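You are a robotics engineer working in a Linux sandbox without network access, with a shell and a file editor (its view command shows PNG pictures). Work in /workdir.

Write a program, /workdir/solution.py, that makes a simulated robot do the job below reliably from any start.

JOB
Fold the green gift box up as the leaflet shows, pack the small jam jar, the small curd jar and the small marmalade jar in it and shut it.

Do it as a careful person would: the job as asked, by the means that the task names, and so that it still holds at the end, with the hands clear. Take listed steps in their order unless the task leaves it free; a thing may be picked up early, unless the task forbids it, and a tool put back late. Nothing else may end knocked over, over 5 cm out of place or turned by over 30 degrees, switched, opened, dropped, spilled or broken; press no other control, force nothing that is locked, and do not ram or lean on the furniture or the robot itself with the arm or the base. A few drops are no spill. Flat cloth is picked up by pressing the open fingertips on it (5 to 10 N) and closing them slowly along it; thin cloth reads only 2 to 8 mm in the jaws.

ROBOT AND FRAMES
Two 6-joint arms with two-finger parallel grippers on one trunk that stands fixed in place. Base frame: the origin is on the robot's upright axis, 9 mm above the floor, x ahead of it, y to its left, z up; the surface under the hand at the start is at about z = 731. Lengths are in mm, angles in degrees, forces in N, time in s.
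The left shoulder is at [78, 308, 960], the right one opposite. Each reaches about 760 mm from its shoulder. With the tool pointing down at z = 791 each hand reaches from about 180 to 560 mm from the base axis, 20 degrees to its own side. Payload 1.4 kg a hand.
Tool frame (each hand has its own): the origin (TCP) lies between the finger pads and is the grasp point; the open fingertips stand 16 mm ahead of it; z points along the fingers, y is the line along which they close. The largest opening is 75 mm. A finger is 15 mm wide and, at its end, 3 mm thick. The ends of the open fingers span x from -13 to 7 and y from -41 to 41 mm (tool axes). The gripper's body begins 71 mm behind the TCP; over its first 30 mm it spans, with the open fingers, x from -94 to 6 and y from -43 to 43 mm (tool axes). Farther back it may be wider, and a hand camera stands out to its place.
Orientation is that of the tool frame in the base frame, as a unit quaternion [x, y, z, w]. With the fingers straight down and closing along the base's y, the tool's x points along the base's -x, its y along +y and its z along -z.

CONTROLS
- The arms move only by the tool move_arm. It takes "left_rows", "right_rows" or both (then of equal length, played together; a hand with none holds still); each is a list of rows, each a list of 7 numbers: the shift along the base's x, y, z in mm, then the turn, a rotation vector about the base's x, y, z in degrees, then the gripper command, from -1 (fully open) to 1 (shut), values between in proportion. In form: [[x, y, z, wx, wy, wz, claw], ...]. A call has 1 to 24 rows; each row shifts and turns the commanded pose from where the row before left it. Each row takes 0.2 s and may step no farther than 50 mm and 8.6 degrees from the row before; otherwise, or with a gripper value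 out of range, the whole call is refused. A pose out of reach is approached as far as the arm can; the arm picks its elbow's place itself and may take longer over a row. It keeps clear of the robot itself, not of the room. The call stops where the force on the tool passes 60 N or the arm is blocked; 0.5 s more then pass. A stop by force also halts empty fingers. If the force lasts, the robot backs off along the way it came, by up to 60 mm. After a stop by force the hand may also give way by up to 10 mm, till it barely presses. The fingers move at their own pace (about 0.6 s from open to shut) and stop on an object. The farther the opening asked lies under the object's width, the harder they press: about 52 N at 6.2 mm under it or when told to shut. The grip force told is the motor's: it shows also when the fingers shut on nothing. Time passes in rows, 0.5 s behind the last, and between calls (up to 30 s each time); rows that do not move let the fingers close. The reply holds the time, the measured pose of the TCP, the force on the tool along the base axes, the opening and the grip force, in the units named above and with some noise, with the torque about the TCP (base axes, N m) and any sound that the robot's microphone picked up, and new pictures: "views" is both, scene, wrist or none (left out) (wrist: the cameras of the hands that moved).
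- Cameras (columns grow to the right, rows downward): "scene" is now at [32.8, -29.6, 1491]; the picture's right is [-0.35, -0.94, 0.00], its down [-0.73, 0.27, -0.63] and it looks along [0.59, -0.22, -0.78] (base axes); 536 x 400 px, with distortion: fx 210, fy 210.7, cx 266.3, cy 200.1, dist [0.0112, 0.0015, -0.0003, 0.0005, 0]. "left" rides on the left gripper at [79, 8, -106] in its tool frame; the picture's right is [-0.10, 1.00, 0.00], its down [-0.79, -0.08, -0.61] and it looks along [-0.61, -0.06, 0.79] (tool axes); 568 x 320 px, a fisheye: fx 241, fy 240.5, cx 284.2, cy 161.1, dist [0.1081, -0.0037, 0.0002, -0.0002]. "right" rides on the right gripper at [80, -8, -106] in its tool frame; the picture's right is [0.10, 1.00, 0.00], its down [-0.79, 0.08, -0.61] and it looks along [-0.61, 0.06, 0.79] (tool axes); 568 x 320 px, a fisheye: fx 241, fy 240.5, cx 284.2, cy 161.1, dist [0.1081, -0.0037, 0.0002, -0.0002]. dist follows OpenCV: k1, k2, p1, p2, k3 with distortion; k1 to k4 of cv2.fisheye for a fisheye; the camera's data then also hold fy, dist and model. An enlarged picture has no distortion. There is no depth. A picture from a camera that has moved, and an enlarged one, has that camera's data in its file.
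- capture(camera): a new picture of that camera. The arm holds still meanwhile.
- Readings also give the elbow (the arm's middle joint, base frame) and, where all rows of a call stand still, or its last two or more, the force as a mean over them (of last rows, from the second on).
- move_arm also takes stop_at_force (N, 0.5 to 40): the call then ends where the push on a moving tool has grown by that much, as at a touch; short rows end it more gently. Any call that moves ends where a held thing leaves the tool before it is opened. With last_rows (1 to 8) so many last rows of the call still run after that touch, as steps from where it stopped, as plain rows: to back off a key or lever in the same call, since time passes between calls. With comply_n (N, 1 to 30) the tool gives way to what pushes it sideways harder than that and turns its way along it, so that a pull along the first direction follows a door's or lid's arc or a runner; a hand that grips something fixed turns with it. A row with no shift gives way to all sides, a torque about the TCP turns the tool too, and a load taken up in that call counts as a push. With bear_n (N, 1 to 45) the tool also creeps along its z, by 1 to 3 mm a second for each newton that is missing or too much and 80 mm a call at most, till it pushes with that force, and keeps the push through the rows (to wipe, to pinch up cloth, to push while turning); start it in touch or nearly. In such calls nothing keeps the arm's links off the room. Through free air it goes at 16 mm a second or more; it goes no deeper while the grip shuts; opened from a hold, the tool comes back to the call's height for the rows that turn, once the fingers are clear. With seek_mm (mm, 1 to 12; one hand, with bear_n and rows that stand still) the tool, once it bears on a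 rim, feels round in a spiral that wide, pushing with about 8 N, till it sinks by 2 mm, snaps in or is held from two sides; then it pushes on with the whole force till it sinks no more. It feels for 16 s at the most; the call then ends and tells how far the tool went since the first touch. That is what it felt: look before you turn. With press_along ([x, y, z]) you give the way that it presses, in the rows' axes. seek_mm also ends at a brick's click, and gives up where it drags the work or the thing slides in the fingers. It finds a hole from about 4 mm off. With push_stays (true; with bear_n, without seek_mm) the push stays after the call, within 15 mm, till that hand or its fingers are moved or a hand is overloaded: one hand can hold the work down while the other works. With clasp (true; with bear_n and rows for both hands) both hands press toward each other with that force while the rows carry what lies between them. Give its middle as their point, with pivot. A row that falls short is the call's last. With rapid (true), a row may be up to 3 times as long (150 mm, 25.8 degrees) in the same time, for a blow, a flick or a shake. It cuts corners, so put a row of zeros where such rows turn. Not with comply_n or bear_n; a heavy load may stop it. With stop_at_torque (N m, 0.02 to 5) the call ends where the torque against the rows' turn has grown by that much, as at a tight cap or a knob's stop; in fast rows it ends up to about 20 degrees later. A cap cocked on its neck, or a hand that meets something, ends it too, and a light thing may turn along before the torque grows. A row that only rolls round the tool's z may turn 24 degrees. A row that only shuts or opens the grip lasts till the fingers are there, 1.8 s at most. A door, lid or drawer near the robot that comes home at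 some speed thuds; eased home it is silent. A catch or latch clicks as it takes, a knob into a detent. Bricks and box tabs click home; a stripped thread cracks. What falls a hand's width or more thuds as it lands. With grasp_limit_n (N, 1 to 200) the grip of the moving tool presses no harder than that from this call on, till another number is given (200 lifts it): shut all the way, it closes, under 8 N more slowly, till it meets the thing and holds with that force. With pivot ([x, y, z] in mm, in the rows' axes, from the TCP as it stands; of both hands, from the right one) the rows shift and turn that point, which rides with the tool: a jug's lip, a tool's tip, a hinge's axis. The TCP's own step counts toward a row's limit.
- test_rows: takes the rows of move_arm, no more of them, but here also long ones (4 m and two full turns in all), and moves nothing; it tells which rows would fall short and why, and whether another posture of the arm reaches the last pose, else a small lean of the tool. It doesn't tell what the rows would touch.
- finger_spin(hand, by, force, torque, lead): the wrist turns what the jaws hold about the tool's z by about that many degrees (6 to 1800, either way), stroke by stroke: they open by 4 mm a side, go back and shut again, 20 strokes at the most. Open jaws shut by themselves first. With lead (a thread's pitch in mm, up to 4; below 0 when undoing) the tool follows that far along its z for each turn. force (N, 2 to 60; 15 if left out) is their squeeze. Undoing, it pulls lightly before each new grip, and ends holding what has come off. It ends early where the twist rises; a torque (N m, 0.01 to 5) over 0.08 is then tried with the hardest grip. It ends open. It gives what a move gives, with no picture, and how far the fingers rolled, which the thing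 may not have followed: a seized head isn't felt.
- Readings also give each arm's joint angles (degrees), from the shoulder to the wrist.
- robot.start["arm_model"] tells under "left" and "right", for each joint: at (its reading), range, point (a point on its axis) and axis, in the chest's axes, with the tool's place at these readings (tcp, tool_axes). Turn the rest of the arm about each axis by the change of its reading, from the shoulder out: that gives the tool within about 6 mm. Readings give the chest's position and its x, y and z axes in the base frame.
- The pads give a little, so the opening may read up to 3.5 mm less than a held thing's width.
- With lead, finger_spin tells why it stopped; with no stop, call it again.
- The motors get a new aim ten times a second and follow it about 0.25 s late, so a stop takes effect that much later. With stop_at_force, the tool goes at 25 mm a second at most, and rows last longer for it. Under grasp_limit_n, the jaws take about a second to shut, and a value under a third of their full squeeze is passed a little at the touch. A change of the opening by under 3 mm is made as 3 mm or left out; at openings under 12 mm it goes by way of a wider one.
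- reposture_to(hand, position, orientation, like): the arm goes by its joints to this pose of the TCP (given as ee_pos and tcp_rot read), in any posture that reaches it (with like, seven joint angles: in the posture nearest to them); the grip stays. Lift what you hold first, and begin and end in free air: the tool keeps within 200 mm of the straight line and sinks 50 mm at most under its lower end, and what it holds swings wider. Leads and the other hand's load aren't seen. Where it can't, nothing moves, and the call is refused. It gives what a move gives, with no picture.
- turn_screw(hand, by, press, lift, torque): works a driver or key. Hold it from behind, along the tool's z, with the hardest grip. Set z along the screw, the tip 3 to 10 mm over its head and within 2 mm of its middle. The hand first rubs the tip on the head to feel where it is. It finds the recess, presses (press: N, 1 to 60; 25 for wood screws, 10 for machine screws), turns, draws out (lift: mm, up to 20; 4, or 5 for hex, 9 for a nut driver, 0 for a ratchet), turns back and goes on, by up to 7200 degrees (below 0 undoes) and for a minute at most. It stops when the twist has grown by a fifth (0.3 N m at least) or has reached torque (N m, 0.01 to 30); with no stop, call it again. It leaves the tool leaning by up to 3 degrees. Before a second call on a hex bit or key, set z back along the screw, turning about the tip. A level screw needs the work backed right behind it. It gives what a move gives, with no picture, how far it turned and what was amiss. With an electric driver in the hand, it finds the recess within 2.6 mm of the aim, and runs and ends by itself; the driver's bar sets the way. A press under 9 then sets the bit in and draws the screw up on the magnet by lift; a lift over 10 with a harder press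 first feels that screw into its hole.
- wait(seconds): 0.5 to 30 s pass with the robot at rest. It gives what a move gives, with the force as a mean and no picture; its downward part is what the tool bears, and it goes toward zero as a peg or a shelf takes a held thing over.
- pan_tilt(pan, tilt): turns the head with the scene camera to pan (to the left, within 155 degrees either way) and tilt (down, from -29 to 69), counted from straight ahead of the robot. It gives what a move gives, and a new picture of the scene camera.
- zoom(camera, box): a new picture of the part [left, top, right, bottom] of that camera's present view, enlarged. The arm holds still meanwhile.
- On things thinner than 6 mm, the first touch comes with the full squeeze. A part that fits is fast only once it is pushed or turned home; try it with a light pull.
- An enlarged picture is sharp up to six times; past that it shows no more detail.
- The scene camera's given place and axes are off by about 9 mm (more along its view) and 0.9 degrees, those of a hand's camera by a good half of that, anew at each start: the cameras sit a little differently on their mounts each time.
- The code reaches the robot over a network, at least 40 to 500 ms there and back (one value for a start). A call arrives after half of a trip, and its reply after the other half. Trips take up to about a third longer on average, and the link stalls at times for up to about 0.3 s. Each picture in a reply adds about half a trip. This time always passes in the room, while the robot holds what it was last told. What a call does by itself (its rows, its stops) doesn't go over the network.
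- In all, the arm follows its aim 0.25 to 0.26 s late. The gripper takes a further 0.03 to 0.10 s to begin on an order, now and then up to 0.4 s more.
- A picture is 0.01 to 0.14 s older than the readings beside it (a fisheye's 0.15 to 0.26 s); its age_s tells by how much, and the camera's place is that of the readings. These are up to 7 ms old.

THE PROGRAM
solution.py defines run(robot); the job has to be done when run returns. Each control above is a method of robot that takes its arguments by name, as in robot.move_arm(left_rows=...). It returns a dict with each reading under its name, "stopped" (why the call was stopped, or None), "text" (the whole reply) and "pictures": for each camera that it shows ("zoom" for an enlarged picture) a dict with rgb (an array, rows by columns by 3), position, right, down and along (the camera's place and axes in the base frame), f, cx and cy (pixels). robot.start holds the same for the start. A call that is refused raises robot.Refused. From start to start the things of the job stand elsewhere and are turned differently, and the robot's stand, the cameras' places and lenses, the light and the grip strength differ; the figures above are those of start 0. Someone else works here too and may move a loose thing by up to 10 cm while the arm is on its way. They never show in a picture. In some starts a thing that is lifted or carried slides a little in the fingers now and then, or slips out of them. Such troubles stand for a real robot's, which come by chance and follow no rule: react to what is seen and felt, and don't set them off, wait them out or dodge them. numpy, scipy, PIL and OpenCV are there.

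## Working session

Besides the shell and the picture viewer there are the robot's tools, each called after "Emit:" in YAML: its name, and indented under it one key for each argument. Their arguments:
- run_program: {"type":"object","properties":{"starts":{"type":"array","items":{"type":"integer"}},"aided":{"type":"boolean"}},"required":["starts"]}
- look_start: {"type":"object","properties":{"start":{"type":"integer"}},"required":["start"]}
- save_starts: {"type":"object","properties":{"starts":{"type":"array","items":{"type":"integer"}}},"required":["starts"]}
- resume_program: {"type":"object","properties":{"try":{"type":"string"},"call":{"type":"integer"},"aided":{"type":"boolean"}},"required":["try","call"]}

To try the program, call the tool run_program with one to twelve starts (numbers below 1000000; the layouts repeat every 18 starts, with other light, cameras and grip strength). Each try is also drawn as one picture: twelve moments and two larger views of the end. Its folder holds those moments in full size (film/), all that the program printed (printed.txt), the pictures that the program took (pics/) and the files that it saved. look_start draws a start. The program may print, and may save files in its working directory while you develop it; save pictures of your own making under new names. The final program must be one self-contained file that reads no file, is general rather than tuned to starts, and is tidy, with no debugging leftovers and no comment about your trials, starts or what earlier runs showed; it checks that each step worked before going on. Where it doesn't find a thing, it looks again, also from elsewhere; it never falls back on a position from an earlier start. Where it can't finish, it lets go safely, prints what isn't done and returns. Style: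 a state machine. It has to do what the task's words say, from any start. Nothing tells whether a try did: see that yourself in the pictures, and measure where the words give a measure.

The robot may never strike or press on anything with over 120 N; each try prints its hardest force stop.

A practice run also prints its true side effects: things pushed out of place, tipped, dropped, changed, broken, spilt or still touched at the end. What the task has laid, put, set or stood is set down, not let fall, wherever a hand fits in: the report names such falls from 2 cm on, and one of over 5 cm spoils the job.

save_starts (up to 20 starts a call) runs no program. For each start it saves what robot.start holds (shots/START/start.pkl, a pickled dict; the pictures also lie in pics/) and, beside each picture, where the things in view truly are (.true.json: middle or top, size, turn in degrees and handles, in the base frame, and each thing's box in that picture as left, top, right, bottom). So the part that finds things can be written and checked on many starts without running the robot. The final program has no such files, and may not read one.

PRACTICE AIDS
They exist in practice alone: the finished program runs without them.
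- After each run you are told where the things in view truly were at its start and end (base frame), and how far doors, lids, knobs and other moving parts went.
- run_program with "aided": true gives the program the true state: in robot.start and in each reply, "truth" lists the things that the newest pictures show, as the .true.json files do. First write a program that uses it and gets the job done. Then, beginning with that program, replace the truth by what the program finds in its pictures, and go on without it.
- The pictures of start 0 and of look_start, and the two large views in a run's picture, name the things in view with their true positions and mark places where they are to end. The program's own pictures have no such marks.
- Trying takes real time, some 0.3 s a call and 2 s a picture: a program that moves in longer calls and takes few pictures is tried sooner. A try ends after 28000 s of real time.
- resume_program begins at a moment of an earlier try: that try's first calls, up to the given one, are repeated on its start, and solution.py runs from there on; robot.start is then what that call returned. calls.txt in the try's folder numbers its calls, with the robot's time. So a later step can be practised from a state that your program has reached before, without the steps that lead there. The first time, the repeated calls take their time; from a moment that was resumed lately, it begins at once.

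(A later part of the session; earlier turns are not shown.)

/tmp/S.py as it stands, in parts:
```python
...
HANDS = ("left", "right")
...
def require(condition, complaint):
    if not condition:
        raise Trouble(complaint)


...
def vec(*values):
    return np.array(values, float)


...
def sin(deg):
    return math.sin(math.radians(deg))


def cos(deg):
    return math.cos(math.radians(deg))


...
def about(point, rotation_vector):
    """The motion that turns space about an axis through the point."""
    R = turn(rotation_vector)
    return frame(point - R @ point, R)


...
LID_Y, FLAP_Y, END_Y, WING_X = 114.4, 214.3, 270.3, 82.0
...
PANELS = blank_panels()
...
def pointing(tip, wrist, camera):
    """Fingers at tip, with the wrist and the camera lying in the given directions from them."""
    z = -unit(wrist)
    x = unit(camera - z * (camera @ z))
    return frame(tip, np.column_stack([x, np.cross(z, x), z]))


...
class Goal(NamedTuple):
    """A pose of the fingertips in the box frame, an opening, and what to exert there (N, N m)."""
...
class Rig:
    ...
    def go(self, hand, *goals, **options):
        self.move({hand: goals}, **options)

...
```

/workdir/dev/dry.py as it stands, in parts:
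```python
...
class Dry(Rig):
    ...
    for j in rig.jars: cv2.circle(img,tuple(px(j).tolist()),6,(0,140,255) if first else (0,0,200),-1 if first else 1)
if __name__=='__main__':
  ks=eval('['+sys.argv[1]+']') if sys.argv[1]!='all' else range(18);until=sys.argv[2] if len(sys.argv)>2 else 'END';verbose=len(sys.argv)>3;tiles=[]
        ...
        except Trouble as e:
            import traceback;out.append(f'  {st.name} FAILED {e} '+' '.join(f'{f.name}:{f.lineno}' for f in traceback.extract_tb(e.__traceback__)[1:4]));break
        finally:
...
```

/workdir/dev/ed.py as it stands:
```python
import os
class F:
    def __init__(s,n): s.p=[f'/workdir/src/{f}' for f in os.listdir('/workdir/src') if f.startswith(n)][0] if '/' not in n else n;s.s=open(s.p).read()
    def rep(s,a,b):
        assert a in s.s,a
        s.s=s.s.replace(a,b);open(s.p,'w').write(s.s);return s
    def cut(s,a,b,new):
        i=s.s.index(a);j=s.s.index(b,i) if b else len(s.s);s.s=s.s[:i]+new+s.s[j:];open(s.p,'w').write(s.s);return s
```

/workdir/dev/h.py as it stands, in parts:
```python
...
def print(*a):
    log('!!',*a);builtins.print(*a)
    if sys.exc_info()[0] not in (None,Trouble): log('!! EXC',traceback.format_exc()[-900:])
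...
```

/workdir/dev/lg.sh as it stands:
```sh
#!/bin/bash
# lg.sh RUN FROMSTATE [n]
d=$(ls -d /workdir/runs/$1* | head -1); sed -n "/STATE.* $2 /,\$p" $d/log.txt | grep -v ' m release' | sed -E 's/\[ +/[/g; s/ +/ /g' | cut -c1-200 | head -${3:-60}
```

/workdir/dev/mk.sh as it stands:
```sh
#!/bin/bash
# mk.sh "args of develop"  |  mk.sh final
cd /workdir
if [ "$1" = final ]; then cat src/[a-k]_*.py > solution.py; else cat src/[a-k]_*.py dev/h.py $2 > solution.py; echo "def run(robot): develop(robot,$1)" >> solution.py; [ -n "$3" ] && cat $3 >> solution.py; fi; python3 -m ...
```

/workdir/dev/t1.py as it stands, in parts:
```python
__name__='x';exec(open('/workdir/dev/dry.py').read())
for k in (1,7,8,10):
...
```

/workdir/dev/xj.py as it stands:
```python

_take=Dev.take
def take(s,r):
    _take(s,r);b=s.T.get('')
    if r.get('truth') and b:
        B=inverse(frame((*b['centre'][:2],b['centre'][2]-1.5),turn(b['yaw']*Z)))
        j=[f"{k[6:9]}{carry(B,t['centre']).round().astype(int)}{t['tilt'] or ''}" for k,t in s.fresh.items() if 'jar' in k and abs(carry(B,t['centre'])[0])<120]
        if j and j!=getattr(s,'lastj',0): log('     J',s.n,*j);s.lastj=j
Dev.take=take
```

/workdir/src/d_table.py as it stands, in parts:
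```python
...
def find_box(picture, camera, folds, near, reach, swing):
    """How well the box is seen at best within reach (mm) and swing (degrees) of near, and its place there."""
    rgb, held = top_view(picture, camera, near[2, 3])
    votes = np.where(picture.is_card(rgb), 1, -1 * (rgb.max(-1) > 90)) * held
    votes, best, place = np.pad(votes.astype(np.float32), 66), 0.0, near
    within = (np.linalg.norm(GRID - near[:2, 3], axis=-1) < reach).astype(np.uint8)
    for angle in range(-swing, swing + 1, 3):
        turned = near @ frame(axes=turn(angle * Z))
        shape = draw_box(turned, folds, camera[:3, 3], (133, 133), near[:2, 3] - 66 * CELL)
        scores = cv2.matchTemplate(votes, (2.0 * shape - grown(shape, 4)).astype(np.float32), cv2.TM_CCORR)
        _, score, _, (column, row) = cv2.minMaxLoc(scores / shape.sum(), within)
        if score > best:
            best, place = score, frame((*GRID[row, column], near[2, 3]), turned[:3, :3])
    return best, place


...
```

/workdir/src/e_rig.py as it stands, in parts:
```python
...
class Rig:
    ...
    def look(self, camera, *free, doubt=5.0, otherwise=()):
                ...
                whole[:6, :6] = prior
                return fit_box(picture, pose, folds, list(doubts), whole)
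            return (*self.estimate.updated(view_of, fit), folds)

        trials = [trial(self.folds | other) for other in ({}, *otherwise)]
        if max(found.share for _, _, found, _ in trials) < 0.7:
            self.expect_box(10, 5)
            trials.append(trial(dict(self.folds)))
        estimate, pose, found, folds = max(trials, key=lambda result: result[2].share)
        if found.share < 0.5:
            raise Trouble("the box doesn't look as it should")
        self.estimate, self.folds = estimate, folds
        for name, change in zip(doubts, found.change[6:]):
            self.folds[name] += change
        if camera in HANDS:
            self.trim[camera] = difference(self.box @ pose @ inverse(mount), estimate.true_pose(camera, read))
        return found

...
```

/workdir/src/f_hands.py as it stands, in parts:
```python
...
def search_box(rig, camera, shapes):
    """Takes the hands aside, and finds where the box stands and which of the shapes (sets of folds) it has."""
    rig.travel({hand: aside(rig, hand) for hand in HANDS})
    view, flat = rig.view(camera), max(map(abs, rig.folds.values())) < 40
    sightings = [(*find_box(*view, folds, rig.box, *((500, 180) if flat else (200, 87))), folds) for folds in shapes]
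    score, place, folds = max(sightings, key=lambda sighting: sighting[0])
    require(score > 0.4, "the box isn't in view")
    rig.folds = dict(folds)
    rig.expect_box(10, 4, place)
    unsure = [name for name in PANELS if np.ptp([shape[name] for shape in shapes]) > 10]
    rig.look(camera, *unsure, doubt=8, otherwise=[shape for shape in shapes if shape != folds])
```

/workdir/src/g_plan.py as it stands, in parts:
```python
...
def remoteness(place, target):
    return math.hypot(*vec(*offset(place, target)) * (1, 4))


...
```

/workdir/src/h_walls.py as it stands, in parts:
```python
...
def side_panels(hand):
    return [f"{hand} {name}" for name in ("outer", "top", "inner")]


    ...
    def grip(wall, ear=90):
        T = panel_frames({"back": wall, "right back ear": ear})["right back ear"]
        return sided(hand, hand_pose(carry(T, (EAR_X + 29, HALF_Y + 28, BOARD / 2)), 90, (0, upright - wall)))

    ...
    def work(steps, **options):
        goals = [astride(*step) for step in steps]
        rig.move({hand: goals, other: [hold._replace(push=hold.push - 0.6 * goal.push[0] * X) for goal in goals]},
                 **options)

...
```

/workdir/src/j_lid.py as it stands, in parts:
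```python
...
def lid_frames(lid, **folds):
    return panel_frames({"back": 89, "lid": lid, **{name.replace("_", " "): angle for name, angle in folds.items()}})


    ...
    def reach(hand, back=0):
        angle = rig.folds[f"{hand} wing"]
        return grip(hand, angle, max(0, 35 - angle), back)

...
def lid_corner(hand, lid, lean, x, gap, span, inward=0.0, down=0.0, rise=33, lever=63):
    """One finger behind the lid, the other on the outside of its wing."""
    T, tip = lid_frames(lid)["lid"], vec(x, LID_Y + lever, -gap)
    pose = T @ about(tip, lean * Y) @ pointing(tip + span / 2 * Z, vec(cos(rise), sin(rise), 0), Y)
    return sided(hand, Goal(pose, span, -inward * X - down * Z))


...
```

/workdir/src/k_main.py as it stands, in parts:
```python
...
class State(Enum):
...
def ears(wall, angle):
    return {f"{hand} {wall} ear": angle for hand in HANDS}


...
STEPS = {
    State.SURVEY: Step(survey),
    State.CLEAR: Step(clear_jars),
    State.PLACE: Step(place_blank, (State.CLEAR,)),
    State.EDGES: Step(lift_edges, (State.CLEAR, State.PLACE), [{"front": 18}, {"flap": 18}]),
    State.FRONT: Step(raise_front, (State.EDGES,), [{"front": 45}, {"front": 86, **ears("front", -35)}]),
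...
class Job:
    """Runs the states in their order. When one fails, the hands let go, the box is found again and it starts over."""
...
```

```bash
cd /workdir && python3 - <<'E'
import sys; sys.path.insert(0,'dev')
from ed import F
f=F('j_')
f.rep('''    """One finger behind the lid, the other on the outside of its wing."""
    T, tip = lid_frames(lid)["lid"], vec(x, LID_Y + lever, -gap)
    pose = T @ about(tip, lean * Y) @ pointing(tip + span / 2 * Z, vec(cos(rise), sin(rise), 0), Y)
''','''    """One finger behind the lid, the other on the outside of its wing. The wrist can't follow the lid far back."""
    tip = vec(x, LID_Y + lever, -gap)
    T = lid_frames(lid)["lid"] @ about(tip, max(0, -12 - lid) * X + lean * Y)
    pose = T @ pointing(tip + span / 2 * Z, vec(cos(rise), sin(rise), 0), Y)
''')
f=F('d_table')
f.rep('''    """How well the box is seen at best within reach (mm) and swing (degrees) of near, and its place there."""''',
'''    """The box's likeliest place within reach (mm) and swing (degrees) of near, after the area that speaks for it."""''')
f.rep('''cv2.minMaxLoc(scores / shape.sum(), within)
        if score > best:''','''cv2.minMaxLoc(scores, within)
        if score > max(best, 0.4 * shape.sum()):''')
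F('f_').rep('require(score > 0.4, "the box isn\'t in view")','require(score > 0, "the box isn\'t in view")')
F('e_').rep('''max(trials, key=lambda result: result[2].share)
''','''max(trials, key=lambda result: result[2].share + 0.02 * (result is trials[0]))
''')
E
cat > /tmp/r2.py <<'E'
import sys
src=open('/workdir/dev/dry.py').read();exec(src[:src.index("if __name__")])
def built(lid): 
    f=dict.fromkeys(PANELS,0.);f.update(front=90,back=90,lid=lid,flap=10,**ears('front',89),**ears('back',89))
    for h in HANDS: f.update(zip(side_panels(h),(90,94,85)))
    return f
for x,y,yaw in ((435,10,-88),(440,10,-84),(455,0,-90),(380,0,-90),(410,0,-97),(440,-20,-96),(440,20,-96)):
  for lid,l2 in ((-45,-35),(-35,-20),(-20,-5)):
    r=Dry(0);r.jars=[];r.estimate.values[:4]=x,y,740,yaw;r.folds=built(lid);job=Job(r);job.table=r.table;r.table.leaflet=None;out=[]
    for st in list(State)[list(State).index(State.WINGS):-2]:
        r.notes=[]
        if st.name=='LID': r.folds['lid']=l2
        try: job.state=st;STEPS[st].work(job)
        except Trouble as e:
            import traceback;out.append(f'{st.name} FAILED {e} '+' '.join(f'{f.name}:{f.lineno}' for f in traceback.extract_tb(e.__traceback__)[1:3]))
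        w={}
        for who_,n in r.notes:
            for a,b in n.items():
                if a[1:] in('ands','jm','trunk','table') and b<w.get(a,(99,))[0]: w[a]=(b,who_)
        if w: out.append(st.name+' '+' '.join(f'{a}={b:.0f}@{c}' for a,(b,c) in w.items()))
    print(x,y,yaw,lid,'|',' | '.join(out))
E
python3 /tmp/r2.py; sed -n '/^def turn_box/,/^# ---/p' src/h_walls.py
```

```text
435 10 -88 -45 | WINGS Ljm=-2@fold_wings:29 Rjm=3@fold_wings:29
435 10 -88 -35 | 
435 10 -88 -20 | 
440 10 -84 -45 | WINGS Rjm=2@fold_wings:25 Ljm=5@fold_wings:29 | LID FAILED the right hand can't reach its place lower_lid:150 lead_wings_in:120 | LID Rjm=-0@clamp_wing:101 | TUCK FAILED the right hand can't reach its place tuck_flap:213 go:203 | TUCK Rjm=3@tuck_flap:202
440 10 -84 -35 | LID Rjm=1@clamp_wing:101
440 10 -84 -20 | LID Rjm=1@lower_lid:155
455 0 -90 -45 | WINGS Ljm=2@fold_wings:22 Rjm=2@fold_wings:22 | LID Rjm=1@clamp_wing:103
455 0 -90 -35 | 
455 0 -90 -20 | 
380 0 -90 -45 | 
380 0 -90 -35 | 
380 0 -90 -20 | 
410 0 -97 -45 | WINGS Ljm=1@fold_wings:29
410 0 -97 -35 | 
410 0 -97 -20 | 
440 -20 -96 -45 | WINGS Ljm=1@fold_wings:29 Rjm=2@fold_wings:29
440 -20 -96 -35 | 
440 -20 -96 -20 | 
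440 20 -96 -45 | WINGS Ljm=1@fold_wings:22 Rjm=5@fold_wings:29 | LID Rjm=5@unclamp_wing:108
440 20 -96 -35 | LID Rjm=5@unclamp_wing:108
440 20 -96 -20 | LID Rjm=5@unclamp_wing:108
def turn_box(job):
    """Takes the box by its front wall and slides it round till it faces the robot."""
    rig, hand, other, target = job.rig, "right", "left", job.plan.facing
    if remoteness(rig.box, target) < 45 or wings_inside(rig):
        return
    over_lid = [waypoint(rig, hand, (0, 240, 230))] if rig.pose(hand)[1, 3] > 100 else []
    rig.travel({other: aside(rig, other)})
    rig.go(hand, *over_lid, waypoint(rig, hand, (30, 20, 240)))
    pinch_front(rig, hand, 30, 25)
    held, start = holding_front(up(front_grip(hand, 88, 30, 25), 3), 0, 0.04), rig.box
    rig.go(hand, *[held._replace(pose=inverse(start) @ between(start, target, share) @ held.pose)
                   for share in np.linspace(0, 1, 6)], speed=120)
    rig.settle(hand, tolerance=5)
    rig.expect_box(6, 3, target)
    rig.folds["front"] = 80
    let_go(rig, hand)
    rig.look(hand, "front", "back", "lid")
    distance, angle = offset(rig.box, target)
    require(distance < 25 and angle < 10, "the box hasn't come round")


# ---------------------------------------------------------------- leaflet step 3: ears
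```

```bash
cd /workdir && dev/lg.sh 139_start74 WINGS 50 | grep -v ' J ' | cut -c1-180
```

```text
STATE 433 WINGS box 419 1 -88 lt=94 lfe=89 lo=90 rt=94 rfe=89 li=85 jam[422, 53, 755] cur[414, 2, 755] mar[427, -48, 755]
 434 m fold_wings L[-190 -16 138] lag[0 1 2] F[1 0 -1] w53.3 R[189 -15 140] lag[1 0 0] F[-1 0 -1] w53.3
 435 m fold_wings L[-157 86 147] lag[0 0 0] F[0 0 0] w56.1 R[158 86 148] lag[-1 0 -1] F[-1 0 0] w56.1
 436 look fold_wings l #68 171/180 err[-0.4 6.4] -0.1 lid=-36
 437 look fold_wings r #69 136/163 err[-0.4 6.2] -0.1 lid=-36
 438 m fold_wings L[-101 77 121] lag[0 0 -3] F[0 1 -1] w2.2 R[100 79 120] lag[2 -2 -2] F[1 0 -1] w2.2
 440 m fold_wings L[-94 71 122] lag[-1 0 1] F[-1 0 -2] w2.2 R[85 71 124] lag[-1 -2 1] F[0 -1 -1] w2.2
 441 m fold_wings L[-136 47 180] lag[1 0 1] F[0 0 1] w36.0 R[137 46 179] lag[-3 1 2] F[0 0 1] w36.0
 442 look fold_wings l #70 189/207 err[-0. 6.4] 0.2 lid=-38/-39 lw=53/53
 443 look fold_wings r #71 168/191 err[-0.3 5.9] 0.2 lid=-37/-39 rw=55/55
STATE 443 FLAP box 421 -1 -88 rw=55 lw=53 rt=94 lt=94 rbe=90 flap=11 ro=90 lbe=90 lo=90 ri=85 lid=-39
 444 m fold_flap L[-191 -15 140] lag[1 0 0] F[0 0 0] w36.0 R[191 -15 140] lag[-1 0 0] F[0 0 0] w36.0
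 445 m press L[-88 -14 79] lag[1 0 1] F[1 1 -2] w0.0
 446 look press l #72 197/203 err[-1.2 5.4] -0.0
 447 m press L[-90 -17 65] lag[3 3 1] F[2 1 -4] w0.0
 448 m press L[-93 -19 61] lag[6 5 5] F[2 0 -20] w0.0
 449 m fold_flap R[81 121 209] lag[-1 0 0] F[0 0 -1] w51.1
 450 look fold_flap r #73 191/243 err[-2.5 7.2] 0.4 lid=-39/-39 flap=12/11
 451 m fold_flap R[39 113 153] lag[1 1 4] F[1 -1 1] w0.0
!! Trying to fold the tuck flap: the right hand has missed the card.
STATE 459 RECOVER box 421 -1 -88 lw=53 flap=14 lt=94 rw=54 lfe=89 lo=90 li=85 lbe=89 lid=-39 front=90 back=90
 460 m search_box L[-442 -151 242] lag[1 0 -2] F[0 0 1] w13.9 R[439 -187 240] lag[0 0 0] F[0 0 0] w13.9
 462 look search_box s #74 387/400 err[-1.3 6.4] 0.2 lid=-39 flap=14
STATE 462 TURN box 421 -1 -88 lt=94 lw=53 rt=94 rfe=89 lo=90 rw=54
STATE 462 FLAP box 421 -1 -88 lt=94 lw=53 rt=94 rfe=89 lo=90 rw=54
 463 m fold_flap L[-189 -15 138] lag[-1 0 2] F[0 0 0] w13.9 R[191 -17 138] lag[-1 2 2] F[-1 0 -1] w13.9
 464 m press L[-89 -16 79] lag[2 2 1] F[1 1 -2] w0.0
 465 look press l #78 196/199 err[-1.5 5.4] 0.1
 466 m press L[-91 -19 64] lag[4 5 2] F[2 1 -5] w0.0
 467 m press L[-94 -21 61] lag[7 7 5] F[3 1 -20] w0.0
 468 m fold_flap R[81 122 209] lag[-1 -1 -1] F[-1 0 -1] w49.9
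 469 look fold_flap r #79 208/255 err[-2.1 7.5] 0.5 lid=-40/-39 flap=17/14
 470 m fold_flap R[42 115 160] lag[-2 -2 -5] F[-1 2 -1] w1.9
 471 m fold_flap R[42 106 119] lag[-2 5 7] F[-1 4 -1] w1.9
 472 m fold_flap R[68 -1 232] lag[-2 -1 -1] F[1 -1 1] w35.6
 473 m lift_off L[-92 -18 82] lag[0 -2 -1] F[-1 0 1] w0.0
 474 m lift_off L[-93 -18 121] lag[0 -1 0] F[-1 0 1] w0.0
 475 m fold_flap L[-190 -14 139] lag[0 -1 1] F[0 0 1] w0.0 R[191 -14 140] lag[-1 -1 0] F[0 0 0] w35.6
 476 look fold_flap r #80 246/296 err[0.9 8.2] -0.6 lid=-16/-20 flap=66/70
STATE 476 LID box 422 -1 -87 rw=54 lw=53 rt=94 lt=94 ro=90 rfe=89 lo=90 ri=86 li=85 flap=70 lid=-20
 477 m lower_lid L[-191 -14 141] lag[1 -1 -1] F[0 0 0] w0.0 R[191 -14 140] lag[-1 -1 0] F[0 0 0] w35.6
```

```bash
cd /workdir && python3 - <<'E'
import sys; sys.path.insert(0,'dev')
from ed import F
f=F('j_')
f.rep('rig.go(hand, grip(lid, flap, skew), Goal(grip(lid - 10','rig.go(hand, grip(lid, flap, skew), None, Goal(grip(lid - 10')
f.rep('[reach(hand), Goal(grip(hand, 35), 0)]','[reach(hand), None, Goal(grip(hand, 35), 0)]')
F('h_').rep('remoteness(rig.box, target) < 45 or','remoteness(rig.box, target) < 28 or')
E
cat src/i_jars.py; dev/mk.sh "" dev/xj.py
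```

```text
# ---------------------------------------------------------------- jars

JAR_COUNT, JAR_GRIP = 3, 25
SLOTS = {"left": [(0, -3), (-50, 10), (50, 10)], "right": [(0, -3), (50, 10), (-50, 10)]}
PACKING_ROOM = at_height(both_halves([(130, -90), (170, 110), (110, 220)]), 0)


def hand_for(point):
    return "left" if point[1] > 0 else "right"


def in_box(rig, jar):
    return np.all(abs(carry(inverse(rig.box), jar.middle)[:2]) < (HALF_X, HALF_Y))


def spots_in_box(rig, jars):
    return [carry(inverse(rig.box), jar.middle)[:2] for jar in jars if jar.upright and in_box(rig, jar)][:JAR_COUNT]


def slots_for(spots):
    return min(itertools.permutations(SLOTS["left"], len(spots)), key=lambda slots: np.sum(np.subtract(slots, spots) ** 2))


def jars_on_table(job):
    """The middles of the jars that stand outside the box. If the hands hide one, they wait elsewhere."""
    rig, table, jars = job.rig, job.table, []

    def with_those_in(picture, camera):
        seen = [jar for jar in find_jars(picture, camera, rig.box[2, 3])
                if table.margin(jar.middle) > 0 and jar.middle[0] < 850]
        job.filled = max(job.filled, set(slots_for(spots_in_box(rig, seen))), key=len)
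        return distinct(jars + [jar for jar in seen if not in_box(rig, jar)])

    def missing():
        return len(jars) + len(job.filled) < JAR_COUNT

    for waiting in ((), (330, 230, 40)):
        rig.travel({hand: aside(rig, hand, *waiting) for hand in HANDS})
        for along in np.linspace(table.ends[0], table.ends[1] - 500, 3):
            strip = list(itertools.product((0, 520), (along, along + 500), rig.box[2:3, 3]))
            picture = rig.close_up(carry(table.frame, strip))
            jars = with_those_in(picture, rig.head_camera(picture))
        for hand in HANDS:
            if missing():
                jars = with_those_in(*rig.view(hand))
        if not missing():
            return [jar.middle for jar in jars[:JAR_COUNT - len(job.filled)]]
    raise Trouble("a jar isn't in view")


def grasp_comfort(table, hand, pose, others):
    """How far a hand that is round a jar stays from its limits, the leaflet and the other jars."""
    fingers = carry(pose, list(itertools.product((6, -25), (-42, 42), (0,))) + [(6, 0, -25), (-50, 0, -45)])
    gaps = [np.linalg.norm(fingers - other, axis=1).min() - 30 for other in others]
    corners = carry(pose, HAND_CORNERS)
    return min(comfort(hand, pose), comfort(hand, up(pose, 60)), table.leaflet_gap(corners).min() - 5,
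               corners[:, 2].min() - pose[2, 3] + JAR_HEIGHT / 2, *gaps)


def jar_grasp(table, hand, middle, others, destination):
    """The plainest grasp, in the base frame, that is comfortable here and at destination(grasp, middle)."""
    def merit(way):
        pose = leaning(hand, middle + 7 * Z, *way) @ frame((5, 0, 8))
        least = min(grasp_comfort(table, hand, end, others) for end in (pose, destination(pose, middle)))
        return 10 * min(least, 12) - abs(way[0] - 8) - abs(way[1]) / 6 - 150 * abs(pose[2, 1]), pose

    return max(map(merit, itertools.product(range(-45, 66, 5), range(-90, 91, 15))), key=lambda pair: pair[0])[1]


def sight_jar(rig, hand, middle, others):
    """Where the hand's camera sees the jar near middle. The size that it sees tells the hand's true height."""
    picture, camera = rig.view(hand)
    seen = [jar.middle for jar in find_jars(picture, camera, rig.box[2, 3])
            if np.linalg.norm(jar.middle - middle) < 130 and not in_box(rig, jar)
            and all(np.linalg.norm(jar.middle - other) > 30 for other in others)]
    require(seen, "the jar has gone")
    rough = min(seen, key=lambda point: np.linalg.norm(point - middle))
    exact = ranged(picture, camera, rough)
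    if exact is None or abs(exact[2] - rough[2]) > 25:
        return rough
    rig.trim[hand][2] += rough[2] - exact[2]
    return vec(*exact[:2], rough[2])


def take_jar(rig, table, hand, middle, others, destination):
    """Grips the jar that was seen at middle. Returns the hand's pose now and at the destination."""
    for _ in range(4):
        pose = jar_grasp(table, hand, middle, others, destination)
        rig.travel({hand: Goal(inverse(rig.box) @ up(pose, 60), FULL_OPENING)}, grasp_limit_n=200)
        before, middle = middle, sight_jar(rig, hand, middle, others)
        if np.linalg.norm(middle - before) < 12:
            break
    pose = shifted(pose, *(middle - before))
    rig.go(hand, inverse(rig.box) @ up(pose, 35))
    rig.settle(hand, tolerance=2)
    rig.go(hand, inverse(rig.box) @ pose, speed=80)
    require(abs(rig.lag(hand)[2]) < 8, "the fingers have met something")
    rig.go(hand, Goal(inverse(rig.box) @ pose, 0), grasp_limit_n=JAR_GRIP, rest=5)
    require_jar(rig, hand)
    return inverse(rig.box) @ pose, inverse(rig.box) @ destination(pose, middle)


def holds_jar(rig, hand):
    return rig.opening[hand] == 0 and 34 < rig.width(hand) < 48


def require_jar(rig, hand):
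    require(holds_jar(rig, hand), f"the {hand} hand holds no jar")


def set_down(rig, hand, pose, clear, tolerance=20):
    rig.go(hand, Goal(pose, push=-2 * Z), speed=50)
    require_jar(rig, hand)
    require(rig.lag(hand)[2] > -tolerance, "the jar has met something on its way down")
    rig.go(hand, Goal(pose, 53), None, None, up(pose, clear), grasp_limit_n=200)


@contextlib.contextmanager
def carrying(rig, hand, origin):
    """Whatever goes wrong on the way, a jar that is still held is stood back where it was."""
    try:
        yield
    except Trouble:
        if holds_jar(rig, hand):
            rig.go(hand, *[up(pose, 100 - pose[2, 3]) for pose in (rig.pose(hand), origin)], up(origin, 25))
            set_down(rig, hand, origin, 60)
        raise


def parking_spot(table, room, middle, others):
    spots = at_height(GRID[::4, ::4].reshape(-1, 2), middle[2])
    spots = spots[(table.margin(spots) > 55) & (table.leaflet_gap(spots) > 70) & (spots[:, 0] > 300)]
    spots = [spot for spot in spots if hand_for(spot) == hand_for(middle) and room(spot) > 10
             and all(np.linalg.norm(spot - other) > 100 for other in others)]
    require(spots, "there is no room for a jar")
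    return min(spots, key=lambda spot: np.linalg.norm(spot - middle) - 10 * min(room(spot), 35))


def move_jar(rig, table, middle, spot, others):
    hand = hand_for(middle)

    def destination(grasp, middle):
        swing = outward(hand, spot)[0] - outward(hand, middle)[0]
        return about(spot, swing * Z) @ shifted(grasp, *(spot - middle))

    here, there = take_jar(rig, table, hand, middle, others, destination)
    crossing = any(np.linalg.norm(np.linspace(middle, spot, 20) - other, axis=1).min() < 80 for other in others)
    with carrying(rig, hand, here):
        rig.go(hand, *[up(end, 60 if crossing else 24) for end in (here, there)])
        set_down(rig, hand, there, 60)


def park_jars(job, area, reach):
    """Stands the jars outside an area and within a reach of the shoulders. Returns their middles."""
    def room(middle):
        return min(reach - outward(hand_for(middle), middle)[1], gap_to(area, middle) - 30)

    for _ in range(3 * JAR_COUNT):
        jars = jars_on_table(job)
        if all(room(middle) > 0 for middle in jars):
            return jars
        middle, *others = sorted(jars, key=lambda middle: (room(middle) > 0, -abs(middle[1])))
        move_jar(job.rig, job.table, middle, parking_spot(job.table, room, middle, others), others)
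    raise Trouble("a jar is still in the way")


def clear_jars(job):
    park_jars(job, work_area(job.table, job.rig.box, job.plan), 630)


def pack_jar(job, middle, others):
    rig, hand = job.rig, hand_for(middle)
    side, slot = 1 if hand == "right" else -1, next(slot for slot in SLOTS[hand] if slot not in job.filled)

    def destination(grasp, middle):
        closing = math.degrees(math.atan2(grasp[1, 1], grasp[0, 1]))
        return rig.box @ frame((*slot, BOARD + JAR_HEIGHT / 2), turn((-90 * side - closing) * Z)) @ shifted(grasp, *-middle)

    here, inside = take_jar(rig, job.table, hand, middle, others, destination)
    halfway = frame((220 * side, -10, 115), between(here, inside, 0.6)[:3, :3])
    with carrying(rig, hand, here):
        rig.go(hand, up(here, 60), halfway, up(inside, 85))
        require_jar(rig, hand)
        rig.look(hand)
        rig.go(hand, up(inside, 72), up(inside, 48), speed=80)
        rig.settle(hand, tolerance=2)
        set_down(rig, hand, inside, 90, tolerance=12)
    job.filled.add(slot)
    rig.go(hand, beside(hand))


def shift_jar(rig, spot, slot):
    hand, side = ("right", 1) if spot[0] > 0 else ("left", -1)
    here, there = (sided(hand, hand_pose((side * x + 3, np.clip(y, -17, 17), 29), 180, (8, -y / 3))) for x, y in (spot, slot))
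    rig.travel({hand: beside(hand)})
    rig.travel({hand: Goal(up(here, 60), 56)})
    rig.look(hand)
    rig.go(hand, up(here, 42))
    rig.settle(hand, tolerance=2)
    rig.go(hand, Goal(here, push=-Z), speed=40)
    rig.go(hand, Goal(here, 0), grasp_limit_n=JAR_GRIP, rest=5)
    require_jar(rig, hand)
    rig.go(hand, up(here, 9), up(there, 9), speed=50)
    rig.settle(hand, tolerance=2)
    set_down(rig, hand, there, 85)
    rig.go(hand, beside(hand))


def arrange_jars(job):
    """Stands packed jars back in their slots. Elsewhere they would be in the way of the next jar, a wing or the flap."""
    rig = job.rig
    for _ in range(2 * len(job.filled)):
        rig.look("scene")
        picture = rig.close_up(carry(rig.box, np.concatenate(box_outlines(rig.folds))))
        spots = spots_in_box(rig, find_jars(picture, rig.head_camera(picture), rig.box[2, 3] + BOARD))
        slots = slots_for(spots)
        job.filled = max(set(slots), job.filled, key=len)
        astray = [(spot, slot) for spot, slot in zip(spots, slots) if abs(spot[0] - slot[0]) > 7.5 or spot[1] < -19]
        if not astray:
            return
        shift_jar(rig, *min(astray, key=lambda pair: abs(pair[1][0])))
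        rig.travel({hand: aside(rig, hand) for hand in HANDS})


def pack_jars(job):
    for _ in range(2 * JAR_COUNT):
        jars = park_jars(job, [hull(carry(job.rig.box, PACKING_ROOM))], 520)
        arrange_jars(job)
        if not jars:
            return
        hands = [hand_for(middle) for middle in jars]
        jars.sort(key=lambda middle: (-hands.count(hand_for(middle)), abs(middle[1])))
        pack_jar(job, jars[0], jars[1:])
    raise Trouble("a jar is still outside")
```

Emit:
run_program:
  starts: [76,77,78,59,75,80,88,89,91,93]
  aided: true

```text
start 76: the program ran to its end; ended at 1170 s after 617 calls; force stops 0; side effects: none; picture: runs/140_start76/film.png
truly, at the start (base frame, mm): green gift box middle [460.0, -85.0, 741.0], turned -89.0 degrees; small jam jar middle [441.0, 240.0, 760.0], turned -112.0 degrees; green gift box inside top [464.0, -85.0, 743.0], turned -89.0 degrees; small curd jar middle [686.0, 20.0, 760.0], turned 138.0 degrees; small marmalade jar middle [667.0, -355.0, 760.0], turned 85.0 degrees; green gift box left front ear middle [376.0, 25.0, 741.0], turned to 0.0 degrees (shut 90.0, open 0.0); green gift box right front ear middle [382.0, -200.0, 741.0], turned to 0.0 degrees (shut 90.0, open 0.0); green gift box left wall top middle [456.0, 74.0, 741.0], turned to 0.0 degrees (shut 90.0, open 0.0); green gift box left inner wall middle [456.0, 108.0, 741.0], turned to 0.0 degrees (shut 90.0, open 0.0); green gift box left outer wall middle [457.0, 40.0, 741.0], turned to 0.0 degrees (shut 90.0, open 0.0); green gift box front wall middle [378.0, -88.0, 741.0], turned to 0.0 degrees (shut 90.0, open 0.0); green gift box right outer wall middle [464.0, -210.0, 741.0], turned to 0.0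 degrees (shut 90.0, open 0.0); green gift box right wall top middle [464.0, -245.0, 741.0], turned to 0.0 degrees (shut 90.0, open 0.0); green gift box right inner wall middle [465.0, -279.0, 741.0], turned to 0.0 degrees (shut 90.0, open 0.0); green gift box left back ear middle [539.0, 29.0, 741.0], turned to 0.0 degrees (shut 90.0, open 0.0); green gift box right back ear middle [545.0, -196.0, 741.0], turned to 0.0 degrees (shut 90.0, open 0.0)
truly, at the end (base frame, mm): green gift box middle [406.0, 3.0, 741.0], turned -93.0 degrees; small jam jar middle [436.0, 419.0, 760.0], turned -85.0 degrees; green gift box inside top [410.0, 3.0, 743.0], turned -93.0 degrees; small curd jar middle [651.0, 282.0, 760.0], turned 161.0 degrees; small marmalade jar middle [667.0, -355.0, 760.0], turned 85.0 degrees; green gift box right front ear middle [367.0, -84.0, 775.0], turned to 90.9 degrees (shut 90.0, open 0.0); green gift box front wall middle [350.0, 7.0, 772.0], turned to 81.0 degrees (shut 90.0, open 0.0); green gift box right wall top middle [398.0, -144.0, 780.0], turned to 1.2 degrees (shut 90.0, open 0.0); green gift box right inner wall middle [396.0, -171.0, 800.0], turned to 1.2 degrees (shut 90.0, open 0.0); green gift box right outer wall middle [399.0, -116.0, 759.0], turned to 35.0 degrees (shut 90.0, open 0.0); green gift box right back ear middle [440.0, -90.0, 777.0], turned to 87.9 degrees (shut 90.0, open 0.0); green gift box right lid wing middle [513.0, -108.0, 828.0], turned to 0.0 degrees (shut 90.0, open 0.0); green gift box back wall middle [467.0, 0.0, 771.0], turned to 71.6 degrees (shut 90.0, open 0.0); green gift box lid middle [519.0, -3.0, 828.0], turned to -38.6 degrees (shut 90.0, open 0.0); green gift box left front ear middle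 [360.0, 119.0, 771.0], turned to 8.2 degrees (shut 90.0, open 0.0); green gift box left back ear middle [451.0, 95.0, 777.0], turned to 80.5 degrees (shut 90.0, open 0.0)
truly, parts that move: green gift box left front ear turns from 90 (shut) to 0 (open) degrees: 0 at the start, -77.8 to 8.8 on the way, 8.2 at the end; green gift box right front ear turns from 90 (shut) to 0 (open) degrees: 0 at the start, -77.8 to 172 on the way, 90.9 at the end; green gift box left wall top turns from 90 (shut) to 0 (open) degrees: 0 at the start, 0 to 24.7 on the way, 24.7 at the end; green gift box left inner wall turns from 90 (shut) to 0 (open) degrees: 0 at the start, -1.1 to 3.8 on the way, -0.6 at the end; green gift box left outer wall turns from 90 (shut) to 0 (open) degrees: 0 at the start, 0 to 3.2 on the way, -0 at the end; green gift box front wall turns from 90 (shut) to 0 (open) degrees: 0 at the start, 0 to 161.3 on the way, 81 at the end; green gift box right outer wall turns from 90 (shut) to 0 (open) degrees: 0 at the start, 0 to 78.7 on the way, 35 at the end; green gift box right wall top turns from 90 (shut) to 0 (open) degrees: 0 at the start, -0.1 to 7.2 on the way, 1.2 at the end
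Trying to lift the blank's edges off the table: the front panel stands at 4 degrees.
Trying to lift the blank's edges off the table: the front panel stands at 8 degrees.
Trying to raise the side walls: the left outer panel stands at 1 degrees.
Trying to raise the side walls: the left outer panel stands at 1 degrees.
Trying to raise the side walls: the left outer panel stands at 1 degrees.
Trying to raise the side walls: the left outer panel stands at 1 degrees.

start 77: the program ran to its end; ended at 2702 s after 1238 calls; force stops 0; side effects: none; picture: runs/140_start77/film.png
truly, at the start (base frame, mm): green gift box middle [425.0, 128.0, 737.0], turned 39.0 degrees; small jam jar middle [357.0, 434.0, 755.0], turned 6.0 degrees; green gift box inside top [422.0, 131.0, 738.0], turned 39.0 degrees; small curd jar middle [539.0, 411.0, 755.0], turned 66.0 degrees; small marmalade jar middle [448.0, -106.0, 755.0], turned -112.0 degrees; green gift box left inner wall middle [274.0, 7.0, 737.0], turned to -0.0 degrees (shut 90.0, open 0.0); green gift box left wall top middle [300.0, 28.0, 737.0], turned to -0.0 degrees (shut 90.0, open 0.0); green gift box left outer wall middle [327.0, 50.0, 737.0], turned to -0.0 degrees (shut 90.0, open 0.0); green gift box left front ear middle [388.0, -6.0, 737.0], turned to -0.0 degrees (shut 90.0, open 0.0); green gift box left back ear middle [286.0, 121.0, 737.0], turned to 0.0 degrees (shut 90.0, open 0.0); green gift box left lid wing middle [240.0, 190.0, 737.0], turned to 0.0 degrees (shut 90.0, open 0.0); green gift box lid middle [321.0, 256.0, 737.0], turned to -0.0 degrees (shut 90.0, open 0.0); green gift box tuck flap middle [273.0, 317.0, 737.0], turned to -0.0 degrees (shut 90.0, open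 0.0); green gift box front wall middle [477.0, 64.0, 737.0], turned to 0.0 degrees (shut 90.0, open 0.0); green gift box back wall middle [372.0, 193.0, 737.0], turned to -0.0 degrees (shut 90.0, open 0.0); green gift box right lid wing middle [403.0, 322.0, 737.0], turned to 0.0 degrees (shut 90.0, open 0.0)
truly, at the end (base frame, mm): green gift box middle [441.0, 13.0, 737.0], turned -69.0 degrees; small jam jar middle [431.0, 67.0, 758.0], turned -86.0 degrees; green gift box inside top [444.0, 14.0, 738.0], turned -69.0 degrees; small curd jar middle [437.0, 14.0, 758.0], turned -13.0 degrees; green gift box left lid wing middle [408.0, 89.0, 812.0], turned to 88.3 degrees (shut 90.0, open 0.0); green gift box tuck flap middle [389.0, -8.0, 855.0], turned to 50.1 degrees (shut 90.0, open 0.0); green gift box left inner wall middle [384.0, 158.0, 785.0], turned to 56.6 degrees (shut 90.0, open 0.0); green gift box lid middle [451.0, 17.0, 830.0], turned to 51.1 degrees (shut 90.0, open 0.0); green gift box left front ear middle [382.0, 86.0, 766.0], turned to 89.7 degrees (shut 90.0, open 0.0); green gift box left back ear middle [434.0, 110.0, 766.0], turned to 80.8 degrees (shut 90.0, open 0.0); green gift box left wall top middle [384.0, 160.0, 752.0], turned to 28.8 degrees (shut 90.0, open 0.0); green gift box left outer wall middle [396.0, 129.0, 743.0], turned to 11.9 degrees (shut 90.0, open 0.0); green gift box front wall middle [393.0, -6.0, 768.0], turned to 91.0 degrees (shut 90.0, open 0.0); green gift box back wall middle [488.0, 31.0, 768.0], turned to 91.0 degrees (shut 90.0, open 0.0); green gift box right lid wing middle [468.0, -66.0, 812.0], turned to 88.2 degrees (shut 90.0, open 0.0); green gift box right wall top middle [473.0, -72.0,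 800.0], turned to 91.6 degrees (shut 90.0, open 0.0)
truly, parts that move: green gift box left inner wall turns from 90 (shut) to 0 (open) degrees: -0 at the start, -0 to 120.9 on the way, 56.6 at the end; green gift box left wall top turns from 90 (shut) to 0 (open) degrees: -0 at the start, -0 to 66.7 on the way, 28.8 at the end; green gift box left outer wall turns from 90 (shut) to 0 (open) degrees: -0 at the start, -0 to 90.4 on the way, 11.9 at the end; green gift box left front ear turns from 90 (shut) to 0 (open) degrees: -0 at the start, -77.3 to 172 on the way, 89.7 at the end; green gift box left back ear turns from 90 (shut) to 0 (open) degrees: 0 at the start, -41 to 156.6 on the way, 80.8 at the end; green gift box left lid wing turns from 90 (shut) to 0 (open) degrees: 0 at the start, -1.4 to 148.4 on the way, 88.3 at the end; green gift box lid turns from 90 (shut) to 0 (open) degrees: -0 at the start, -60.7 to 86.9 on the way, 51.1 at the end; green gift box tuck flap turns from 90 (shut) to 0 (open) degrees: -0 at the start, -0 to 124.6 on the way, 50.1 at the end
Trying to lift the blank's edges off the table: the front panel stands at 6 degrees.
Trying to lift the blank's edges off the table: the front panel stands at 9 degrees.
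Trying to roll the left side wall in: the left outer panel stands at 49 degrees.
Trying to roll the left side wall in: the left outer panel stands at 49 degrees.
Trying to roll the left side wall in: the left outer panel stands at 49 degrees.
Trying to fold the tuck flap: the right hand has missed the card.
Trying to lower the lid with its wings inside: the box doesn't look as it should.
Trying to find the box again: the box doesn't look as it should.
Trying to find the box again: the box isn't in view.
Trying to lower the lid with its wings inside: the box doesn't look as it should.
Trying to press the lid home: the lid panel stands at 53 degrees.
Trying to tuck the flap in: the box doesn't look as it should.
Trying to tuck the flap in: the box doesn't look as it should.
Trying to tuck the flap in: the box doesn't look as it should.
Trying to tuck the flap in: the box doesn't look as it should.

start 78: the program ran to its end; ended at 1583 s after 714 calls; force stops 0; side effects: none; picture: runs/140_start78/film.png
truly, at the start (base frame, mm): green gift box middle [460.0, -132.0, 741.0], turned -88.0 degrees; small jam jar middle [658.0, 65.0, 760.0], turned -49.0 degrees; green gift box inside top [464.0, -132.0, 743.0], turned -88.0 degrees; small curd jar middle [429.0, 149.0, 760.0], turned -6.0 degrees; small marmalade jar middle [346.0, -348.0, 760.0], turned -61.0 degrees; green gift box front wall middle [377.0, -136.0, 741.0], turned to 0.0 degrees (shut 90.0, open 0.0); green gift box right front ear middle [382.0, -248.0, 741.0], turned to -0.0 degrees (shut 90.0, open 0.0); green gift box right outer wall middle [464.0, -257.0, 741.0], turned to -0.0 degrees (shut 90.0, open 0.0); green gift box right wall top middle [466.0, -292.0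, 741.0], turned to -0.0 degrees (shut 90.0, open 0.0); green gift box left front ear middle [374.0, -23.0, 741.0], turned to -0.0 degrees (shut 90.0, open 0.0); green gift box right inner wall middle [467.0, -326.0, 741.0], turned to -0.0 degrees (shut 90.0, open 0.0); green gift box right back ear middle [545.0, -242.0, 741.0], turned to 0.0 degrees (shut 90.0, open 0.0); green gift box back wall middle [543.0, -129.0, 741.0], turned to -0.0 degrees (shut 90.0, open 0.0); green gift box left outer wall middle [455.0, -8.0, 741.0], turned to -0.0 degrees (shut 90.0, open 0.0); green gift box left wall top middle [453.0, 27.0, 741.0], turned to -0.0 degrees (shut 90.0, open 0.0); green gift box left back ear middle [537.0, -17.0, 741.0], turned to 0.0 degrees (shut 90.0, open 0.0)
truly, at the end (base frame, mm): green gift box middle [428.0, -4.0, 741.0], turned -90.0 degrees; small jam jar middle [424.0, -3.0, 763.0], turned -120.0 degrees; green gift box inside top [432.0, -4.0, 743.0], turned -90.0 degrees; small curd jar middle [434.0, 52.0, 763.0], turned -73.0 degrees; small marmalade jar middle [436.0, -50.0, 763.0], turned 39.0 degrees; green gift box right lid wing middle [465.0, -92.0, 857.0], turned to 74.5 degrees (shut 90.0, open 0.0); green gift box right wall top middle [428.0, -94.0, 804.0], turned to 93.2 degrees (shut 90.0, open 0.0); green gift box tuck flap middle [470.0, -3.0, 919.0], turned to 63.5 degrees (shut 90.0, open 0.0); green gift box right inner wall middle [428.0, -90.0, 773.0], turned to 86.1 degrees (shut 90.0, open 0.0); green gift box right outer wall middle [428.0, -97.0, 773.0], turned to 89.6 degrees (shut 90.0, open 0.0); green gift box lid middle [487.0, -3.0, 854.0], turned to -7.3 degrees (shut 90.0, open 0.0); green gift box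 front wall middle [376.0, -4.0, 772.0], turned to 90.4 degrees (shut 90.0, open 0.0); green gift box right back ear middle [457.0, -94.0, 771.0], turned to 89.4 degrees (shut 90.0, open 0.0); green gift box left lid wing middle [468.0, 92.0, 856.0], turned to 53.5 degrees (shut 90.0, open 0.0); green gift box back wall middle [480.0, -3.0, 773.0], turned to 89.4 degrees (shut 90.0, open 0.0); green gift box left wall top middle [427.0, 137.0, 786.0], turned to 41.7 degrees (shut 90.0, open 0.0)
truly, parts that move: green gift box front wall turns from 90 (shut) to 0 (open) degrees: 0 at the start, 0 to 160.7 on the way, 90.4 at the end; green gift box right front ear turns from 90 (shut) to 0 (open) degrees: -0 at the start, -75.7 to 172 on the way, 89.5 at the end; green gift box right outer wall turns from 90 (shut) to 0 (open) degrees: -0 at the start, -0.2 to 90.4 on the way, 89.6 at the end; green gift box right wall top turns from 90 (shut) to 0 (open) degrees: -0 at the start, -0 to 93.3 on the way, 93.2 at the end; green gift box left front ear turns from 90 (shut) to 0 (open) degrees: -0 at the start, -75.7 to 171.9 on the way, 90.6 at the end; green gift box right inner wall turns from 90 (shut) to 0 (open) degrees: -0 at the start, -0 to 103.7 on the way, 86.1 at the end; green gift box right back ear turns from 90 (shut) to 0 (open) degrees: 0 at the start, -61.3 to 172 on the way, 89.4 at the end; green gift box back wall turns from 90 (shut) to 0 (open) degrees: -0 at the start, -0 to 156.9 on the way, 89.4 at the end
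Trying to roll the left side wall in: the left outer panel stands at 50 degrees.
Trying to roll the left side wall in: the left outer panel stands at 50 degrees.
Trying to lower the lid with its wings inside: the box doesn't look as it should.
Trying to lower the lid with its wings inside: the box doesn't look as it should.
Trying to lower the lid with its wings inside: the box doesn't look as it should.
Trying to lower the lid with its wings inside: the box doesn't look as it should.

start 59: the program ran to its end; ended at 1811 s after 807 calls; force stops 0; side effects: none; picture: runs/140_start59/film.png
truly, at the start (base frame, mm): green gift box middle [425.0, 128.0, 737.0], turned 39.0 degrees; small jam jar middle [357.0, 434.0, 755.0], turned 6.0 degrees; green gift box inside top [422.0, 131.0, 738.0], turned 39.0 degrees; small curd jar middle [539.0, 411.0, 755.0], turned 66.0 degrees; small marmalade jar middle [448.0, -106.0, 755.0], turned -112.0 degrees; green gift box left inner wall middle [274.0, 7.0, 737.0], turned to -0.0 degrees (shut 90.0, open 0.0); green gift box left wall top middle [300.0, 28.0, 737.0], turned to -0.0 degrees (shut 90.0, open 0.0); green gift box left outer wall middle [327.0, 50.0, 737.0], turned to -0.0 degrees (shut 90.0, open 0.0); green gift box left front ear middle [388.0, -6.0, 737.0], turned to -0.0 degrees (shut 90.0, open 0.0); green gift box lid middle [321.0, 256.0, 737.0], turned to -0.0 degrees (shut 90.0, open 0.0); green gift box right lid wing middle [403.0, 322.0, 737.0], turned to 0.0 degrees (shut 90.0, open 0.0); green gift box tuck flap middle [273.0, 317.0, 737.0], turned to -0.0 degrees (shut 90.0, open 0.0); green gift box left back ear middle [286.0, 121.0, 737.0], turned to 0.0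 degrees (shut 90.0, open 0.0); green gift box back wall middle [372.0, 193.0, 737.0], turned to -0.0 degrees (shut 90.0, open 0.0); green gift box right back ear middle [461.0, 262.0, 737.0], turned to 0.0 degrees (shut 90.0, open 0.0); green gift box left lid wing middle [240.0, 190.0, 737.0], turned to 0.0 degrees (shut 90.0, open 0.0)
truly, at the end (base frame, mm): green gift box middle [421.0, -3.0, 737.0], turned -92.0 degrees; small jam jar middle [434.0, 47.0, 758.0], turned -107.0 degrees; green gift box inside top [425.0, -3.0, 738.0], turned -92.0 degrees; small curd jar middle [422.0, -2.0, 758.0], turned -38.0 degrees; small marmalade jar middle [426.0, -59.0, 758.0], turned -46.0 degrees; green gift box right lid wing middle [432.0, -88.0, 841.0], turned to 83.9 degrees (shut 90.0, open 0.0); green gift box right wall top middle [417.0, -93.0, 800.0], turned to 88.8 degrees (shut 90.0, open 0.0); green gift box right front ear middle [388.0, -92.0, 767.0], turned to 89.4 degrees (shut 90.0, open 0.0); green gift box right outer wall middle [417.0, -96.0, 769.0], turned to 89.6 degrees (shut 90.0, open 0.0); green gift box right inner wall middle [417.0, -89.0, 769.0], turned to 90.5 degrees (shut 90.0, open 0.0); green gift box tuck flap middle [415.0, -3.0, 899.0], turned to 65.5 degrees (shut 90.0, open 0.0); green gift box left lid wing middle [439.0, 80.0, 841.0], turned to 86.0 degrees (shut 90.0, open 0.0); green gift box lid middle [457.0, -4.0, 848.0], turned to 15.2 degrees (shut 90.0, open 0.0); green gift box front wall middle [369.0, -1.0, 768.0], turned to 89.8 degrees (shut 90.0, open 0.0); green gift box left inner wall middle [428.0, 158.0, 780.0], turned to 56.2 degrees (shut 90.0, open 0.0); green gift box back wall middle [472.0, -5.0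, 768.0], turned to 91.1 degrees (shut 90.0, open 0.0)
truly, parts that move: green gift box left inner wall turns from 90 (shut) to 0 (open) degrees: -0 at the start, -0 to 123.6 on the way, 56.2 at the end; green gift box left wall top turns from 90 (shut) to 0 (open) degrees: -0 at the start, -0 to 64.3 on the way, 26.5 at the end; green gift box left outer wall turns from 90 (shut) to 0 (open) degrees: -0 at the start, -0 to 90.5 on the way, 8.1 at the end; green gift box left front ear turns from 90 (shut) to 0 (open) degrees: -0 at the start, -75.7 to 171.5 on the way, -9.3 at the end; green gift box lid turns from 90 (shut) to 0 (open) degrees: -0 at the start, -58 to 44.9 on the way, 15.2 at the end; green gift box right lid wing turns from 90 (shut) to 0 (open) degrees: 0 at the start, 0 to 145 on the way, 83.9 at the end; green gift box tuck flap turns from 90 (shut) to 0 (open) degrees: -0 at the start, -0 to 128.6 on the way, 65.5 at the end; green gift box left back ear turns from 90 (shut) to 0 (open) degrees: 0 at the start, -38.2 to 159.2 on the way, 81.4 at the end
Trying to roll the left side wall in: the left outer panel stands at 49 degrees.
Trying to roll the left side wall in: the left outer panel stands at 51 degrees.
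Trying to fold the tuck flap: the right hand has missed the card.
Trying to fold the tuck flap: the left hand didn't land on the box.
Trying to fold the tuck flap: the right hand has missed the card.
Trying to lower the lid with its wings inside: the box doesn't look as it should.
Trying to lower the lid with its wings inside: the box doesn't look as it should.
Trying to find the box again: the box doesn't look as it should.
Trying to find the box again: the box isn't in view.
Trying to find the box again: the box doesn't look as it should.
Trying to lower the lid with its wings inside: the right hand can't reach its place.
Trying to find the box again: the box doesn't look as it should.
Trying to find the box again: the box isn't in view.
Trying to find the box again: the box doesn't look as it should.
Trying to find the box again: the box doesn't look as it should.

start 75: the program ran to its end; ended at 1081 s after 524 calls; force stops 0; side effects: none; picture: runs/140_start75/film.png
truly, at the start (base frame, mm): green gift box middle [482.0, 21.0, 738.0], turned -122.0 degrees; small jam jar middle [439.0, 210.0, 757.0], turned -19.0 degrees; green gift box inside top [485.0, 19.0, 740.0], turned -122.0 degrees; small curd jar middle [487.0, 298.0, 757.0], turned 15.0 degrees; small marmalade jar middle [463.0, -326.0, 757.0], turned -56.0 degrees; green gift box right front ear middle [353.0, -31.0, 738.0], turned to -0.0 degrees (shut 90.0, open 0.0); green gift box right wall top middle [397.0, -115.0, 738.0], turned to -0.0 degrees (shut 90.0, open 0.0); green gift box right inner wall middle [379.0, -144.0, 738.0], turned to -0.0 degrees (shut 90.0, open 0.0); green gift box right outer wall middle [416.0, -85.0, 738.0], turned to -0.0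 degrees (shut 90.0, open 0.0); green gift box left front ear middle [472.0, 160.0, 738.0], turned to -0.0 degrees (shut 90.0, open 0.0); green gift box front wall middle [412.0, 65.0, 738.0], turned to 0.0 degrees (shut 90.0, open 0.0); green gift box right back ear middle [492.0, -118.0, 738.0], turned to 0.0 degrees (shut 90.0, open 0.0); green gift box left outer wall middle [548.0, 127.0, 738.0], turned to -0.0 degrees (shut 90.0, open 0.0); green gift box left wall top middle [566.0, 157.0, 738.0], turned to -0.0 degrees (shut 90.0, open 0.0); green gift box left inner wall middle [584.0, 186.0, 738.0], turned to -0.0 degrees (shut 90.0, open 0.0); green gift box back wall middle [552.0, -23.0, 738.0], turned to -0.0 degrees (shut 90.0, open 0.0)
truly, at the end (base frame, mm): green gift box middle [415.0, 4.0, 738.0], turned -94.0 degrees; small jam jar middle [418.0, 55.0, 760.0], turned -99.0 degrees; green gift box inside top [419.0, 4.0, 740.0], turned -94.0 degrees; small curd jar middle [405.0, 6.0, 760.0], turned -79.0 degrees; green gift box left wall top middle [420.0, 94.0, 801.0], turned to 93.4 degrees (shut 90.0, open 0.0); green gift box left front ear middle [391.0, 96.0, 768.0], turned to 89.4 degrees (shut 90.0, open 0.0); green gift box left outer wall middle [421.0, 98.0, 770.0], turned to 89.6 degrees (shut 90.0, open 0.0); green gift box right wall top middle [409.0, -86.0, 801.0], turned to 93.2 degrees (shut 90.0, open 0.0); green gift box left inner wall middle [420.0, 90.0, 770.0], turned to 85.9 degrees (shut 90.0, open 0.0); green gift box left lid wing middle [421.0, 86.0, 776.0], turned to 89.0 degrees (shut 90.0, open 0.0); green gift box right front ear middle [380.0, -84.0, 768.0], turned to 89.4 degrees (shut 90.0, open 0.0)
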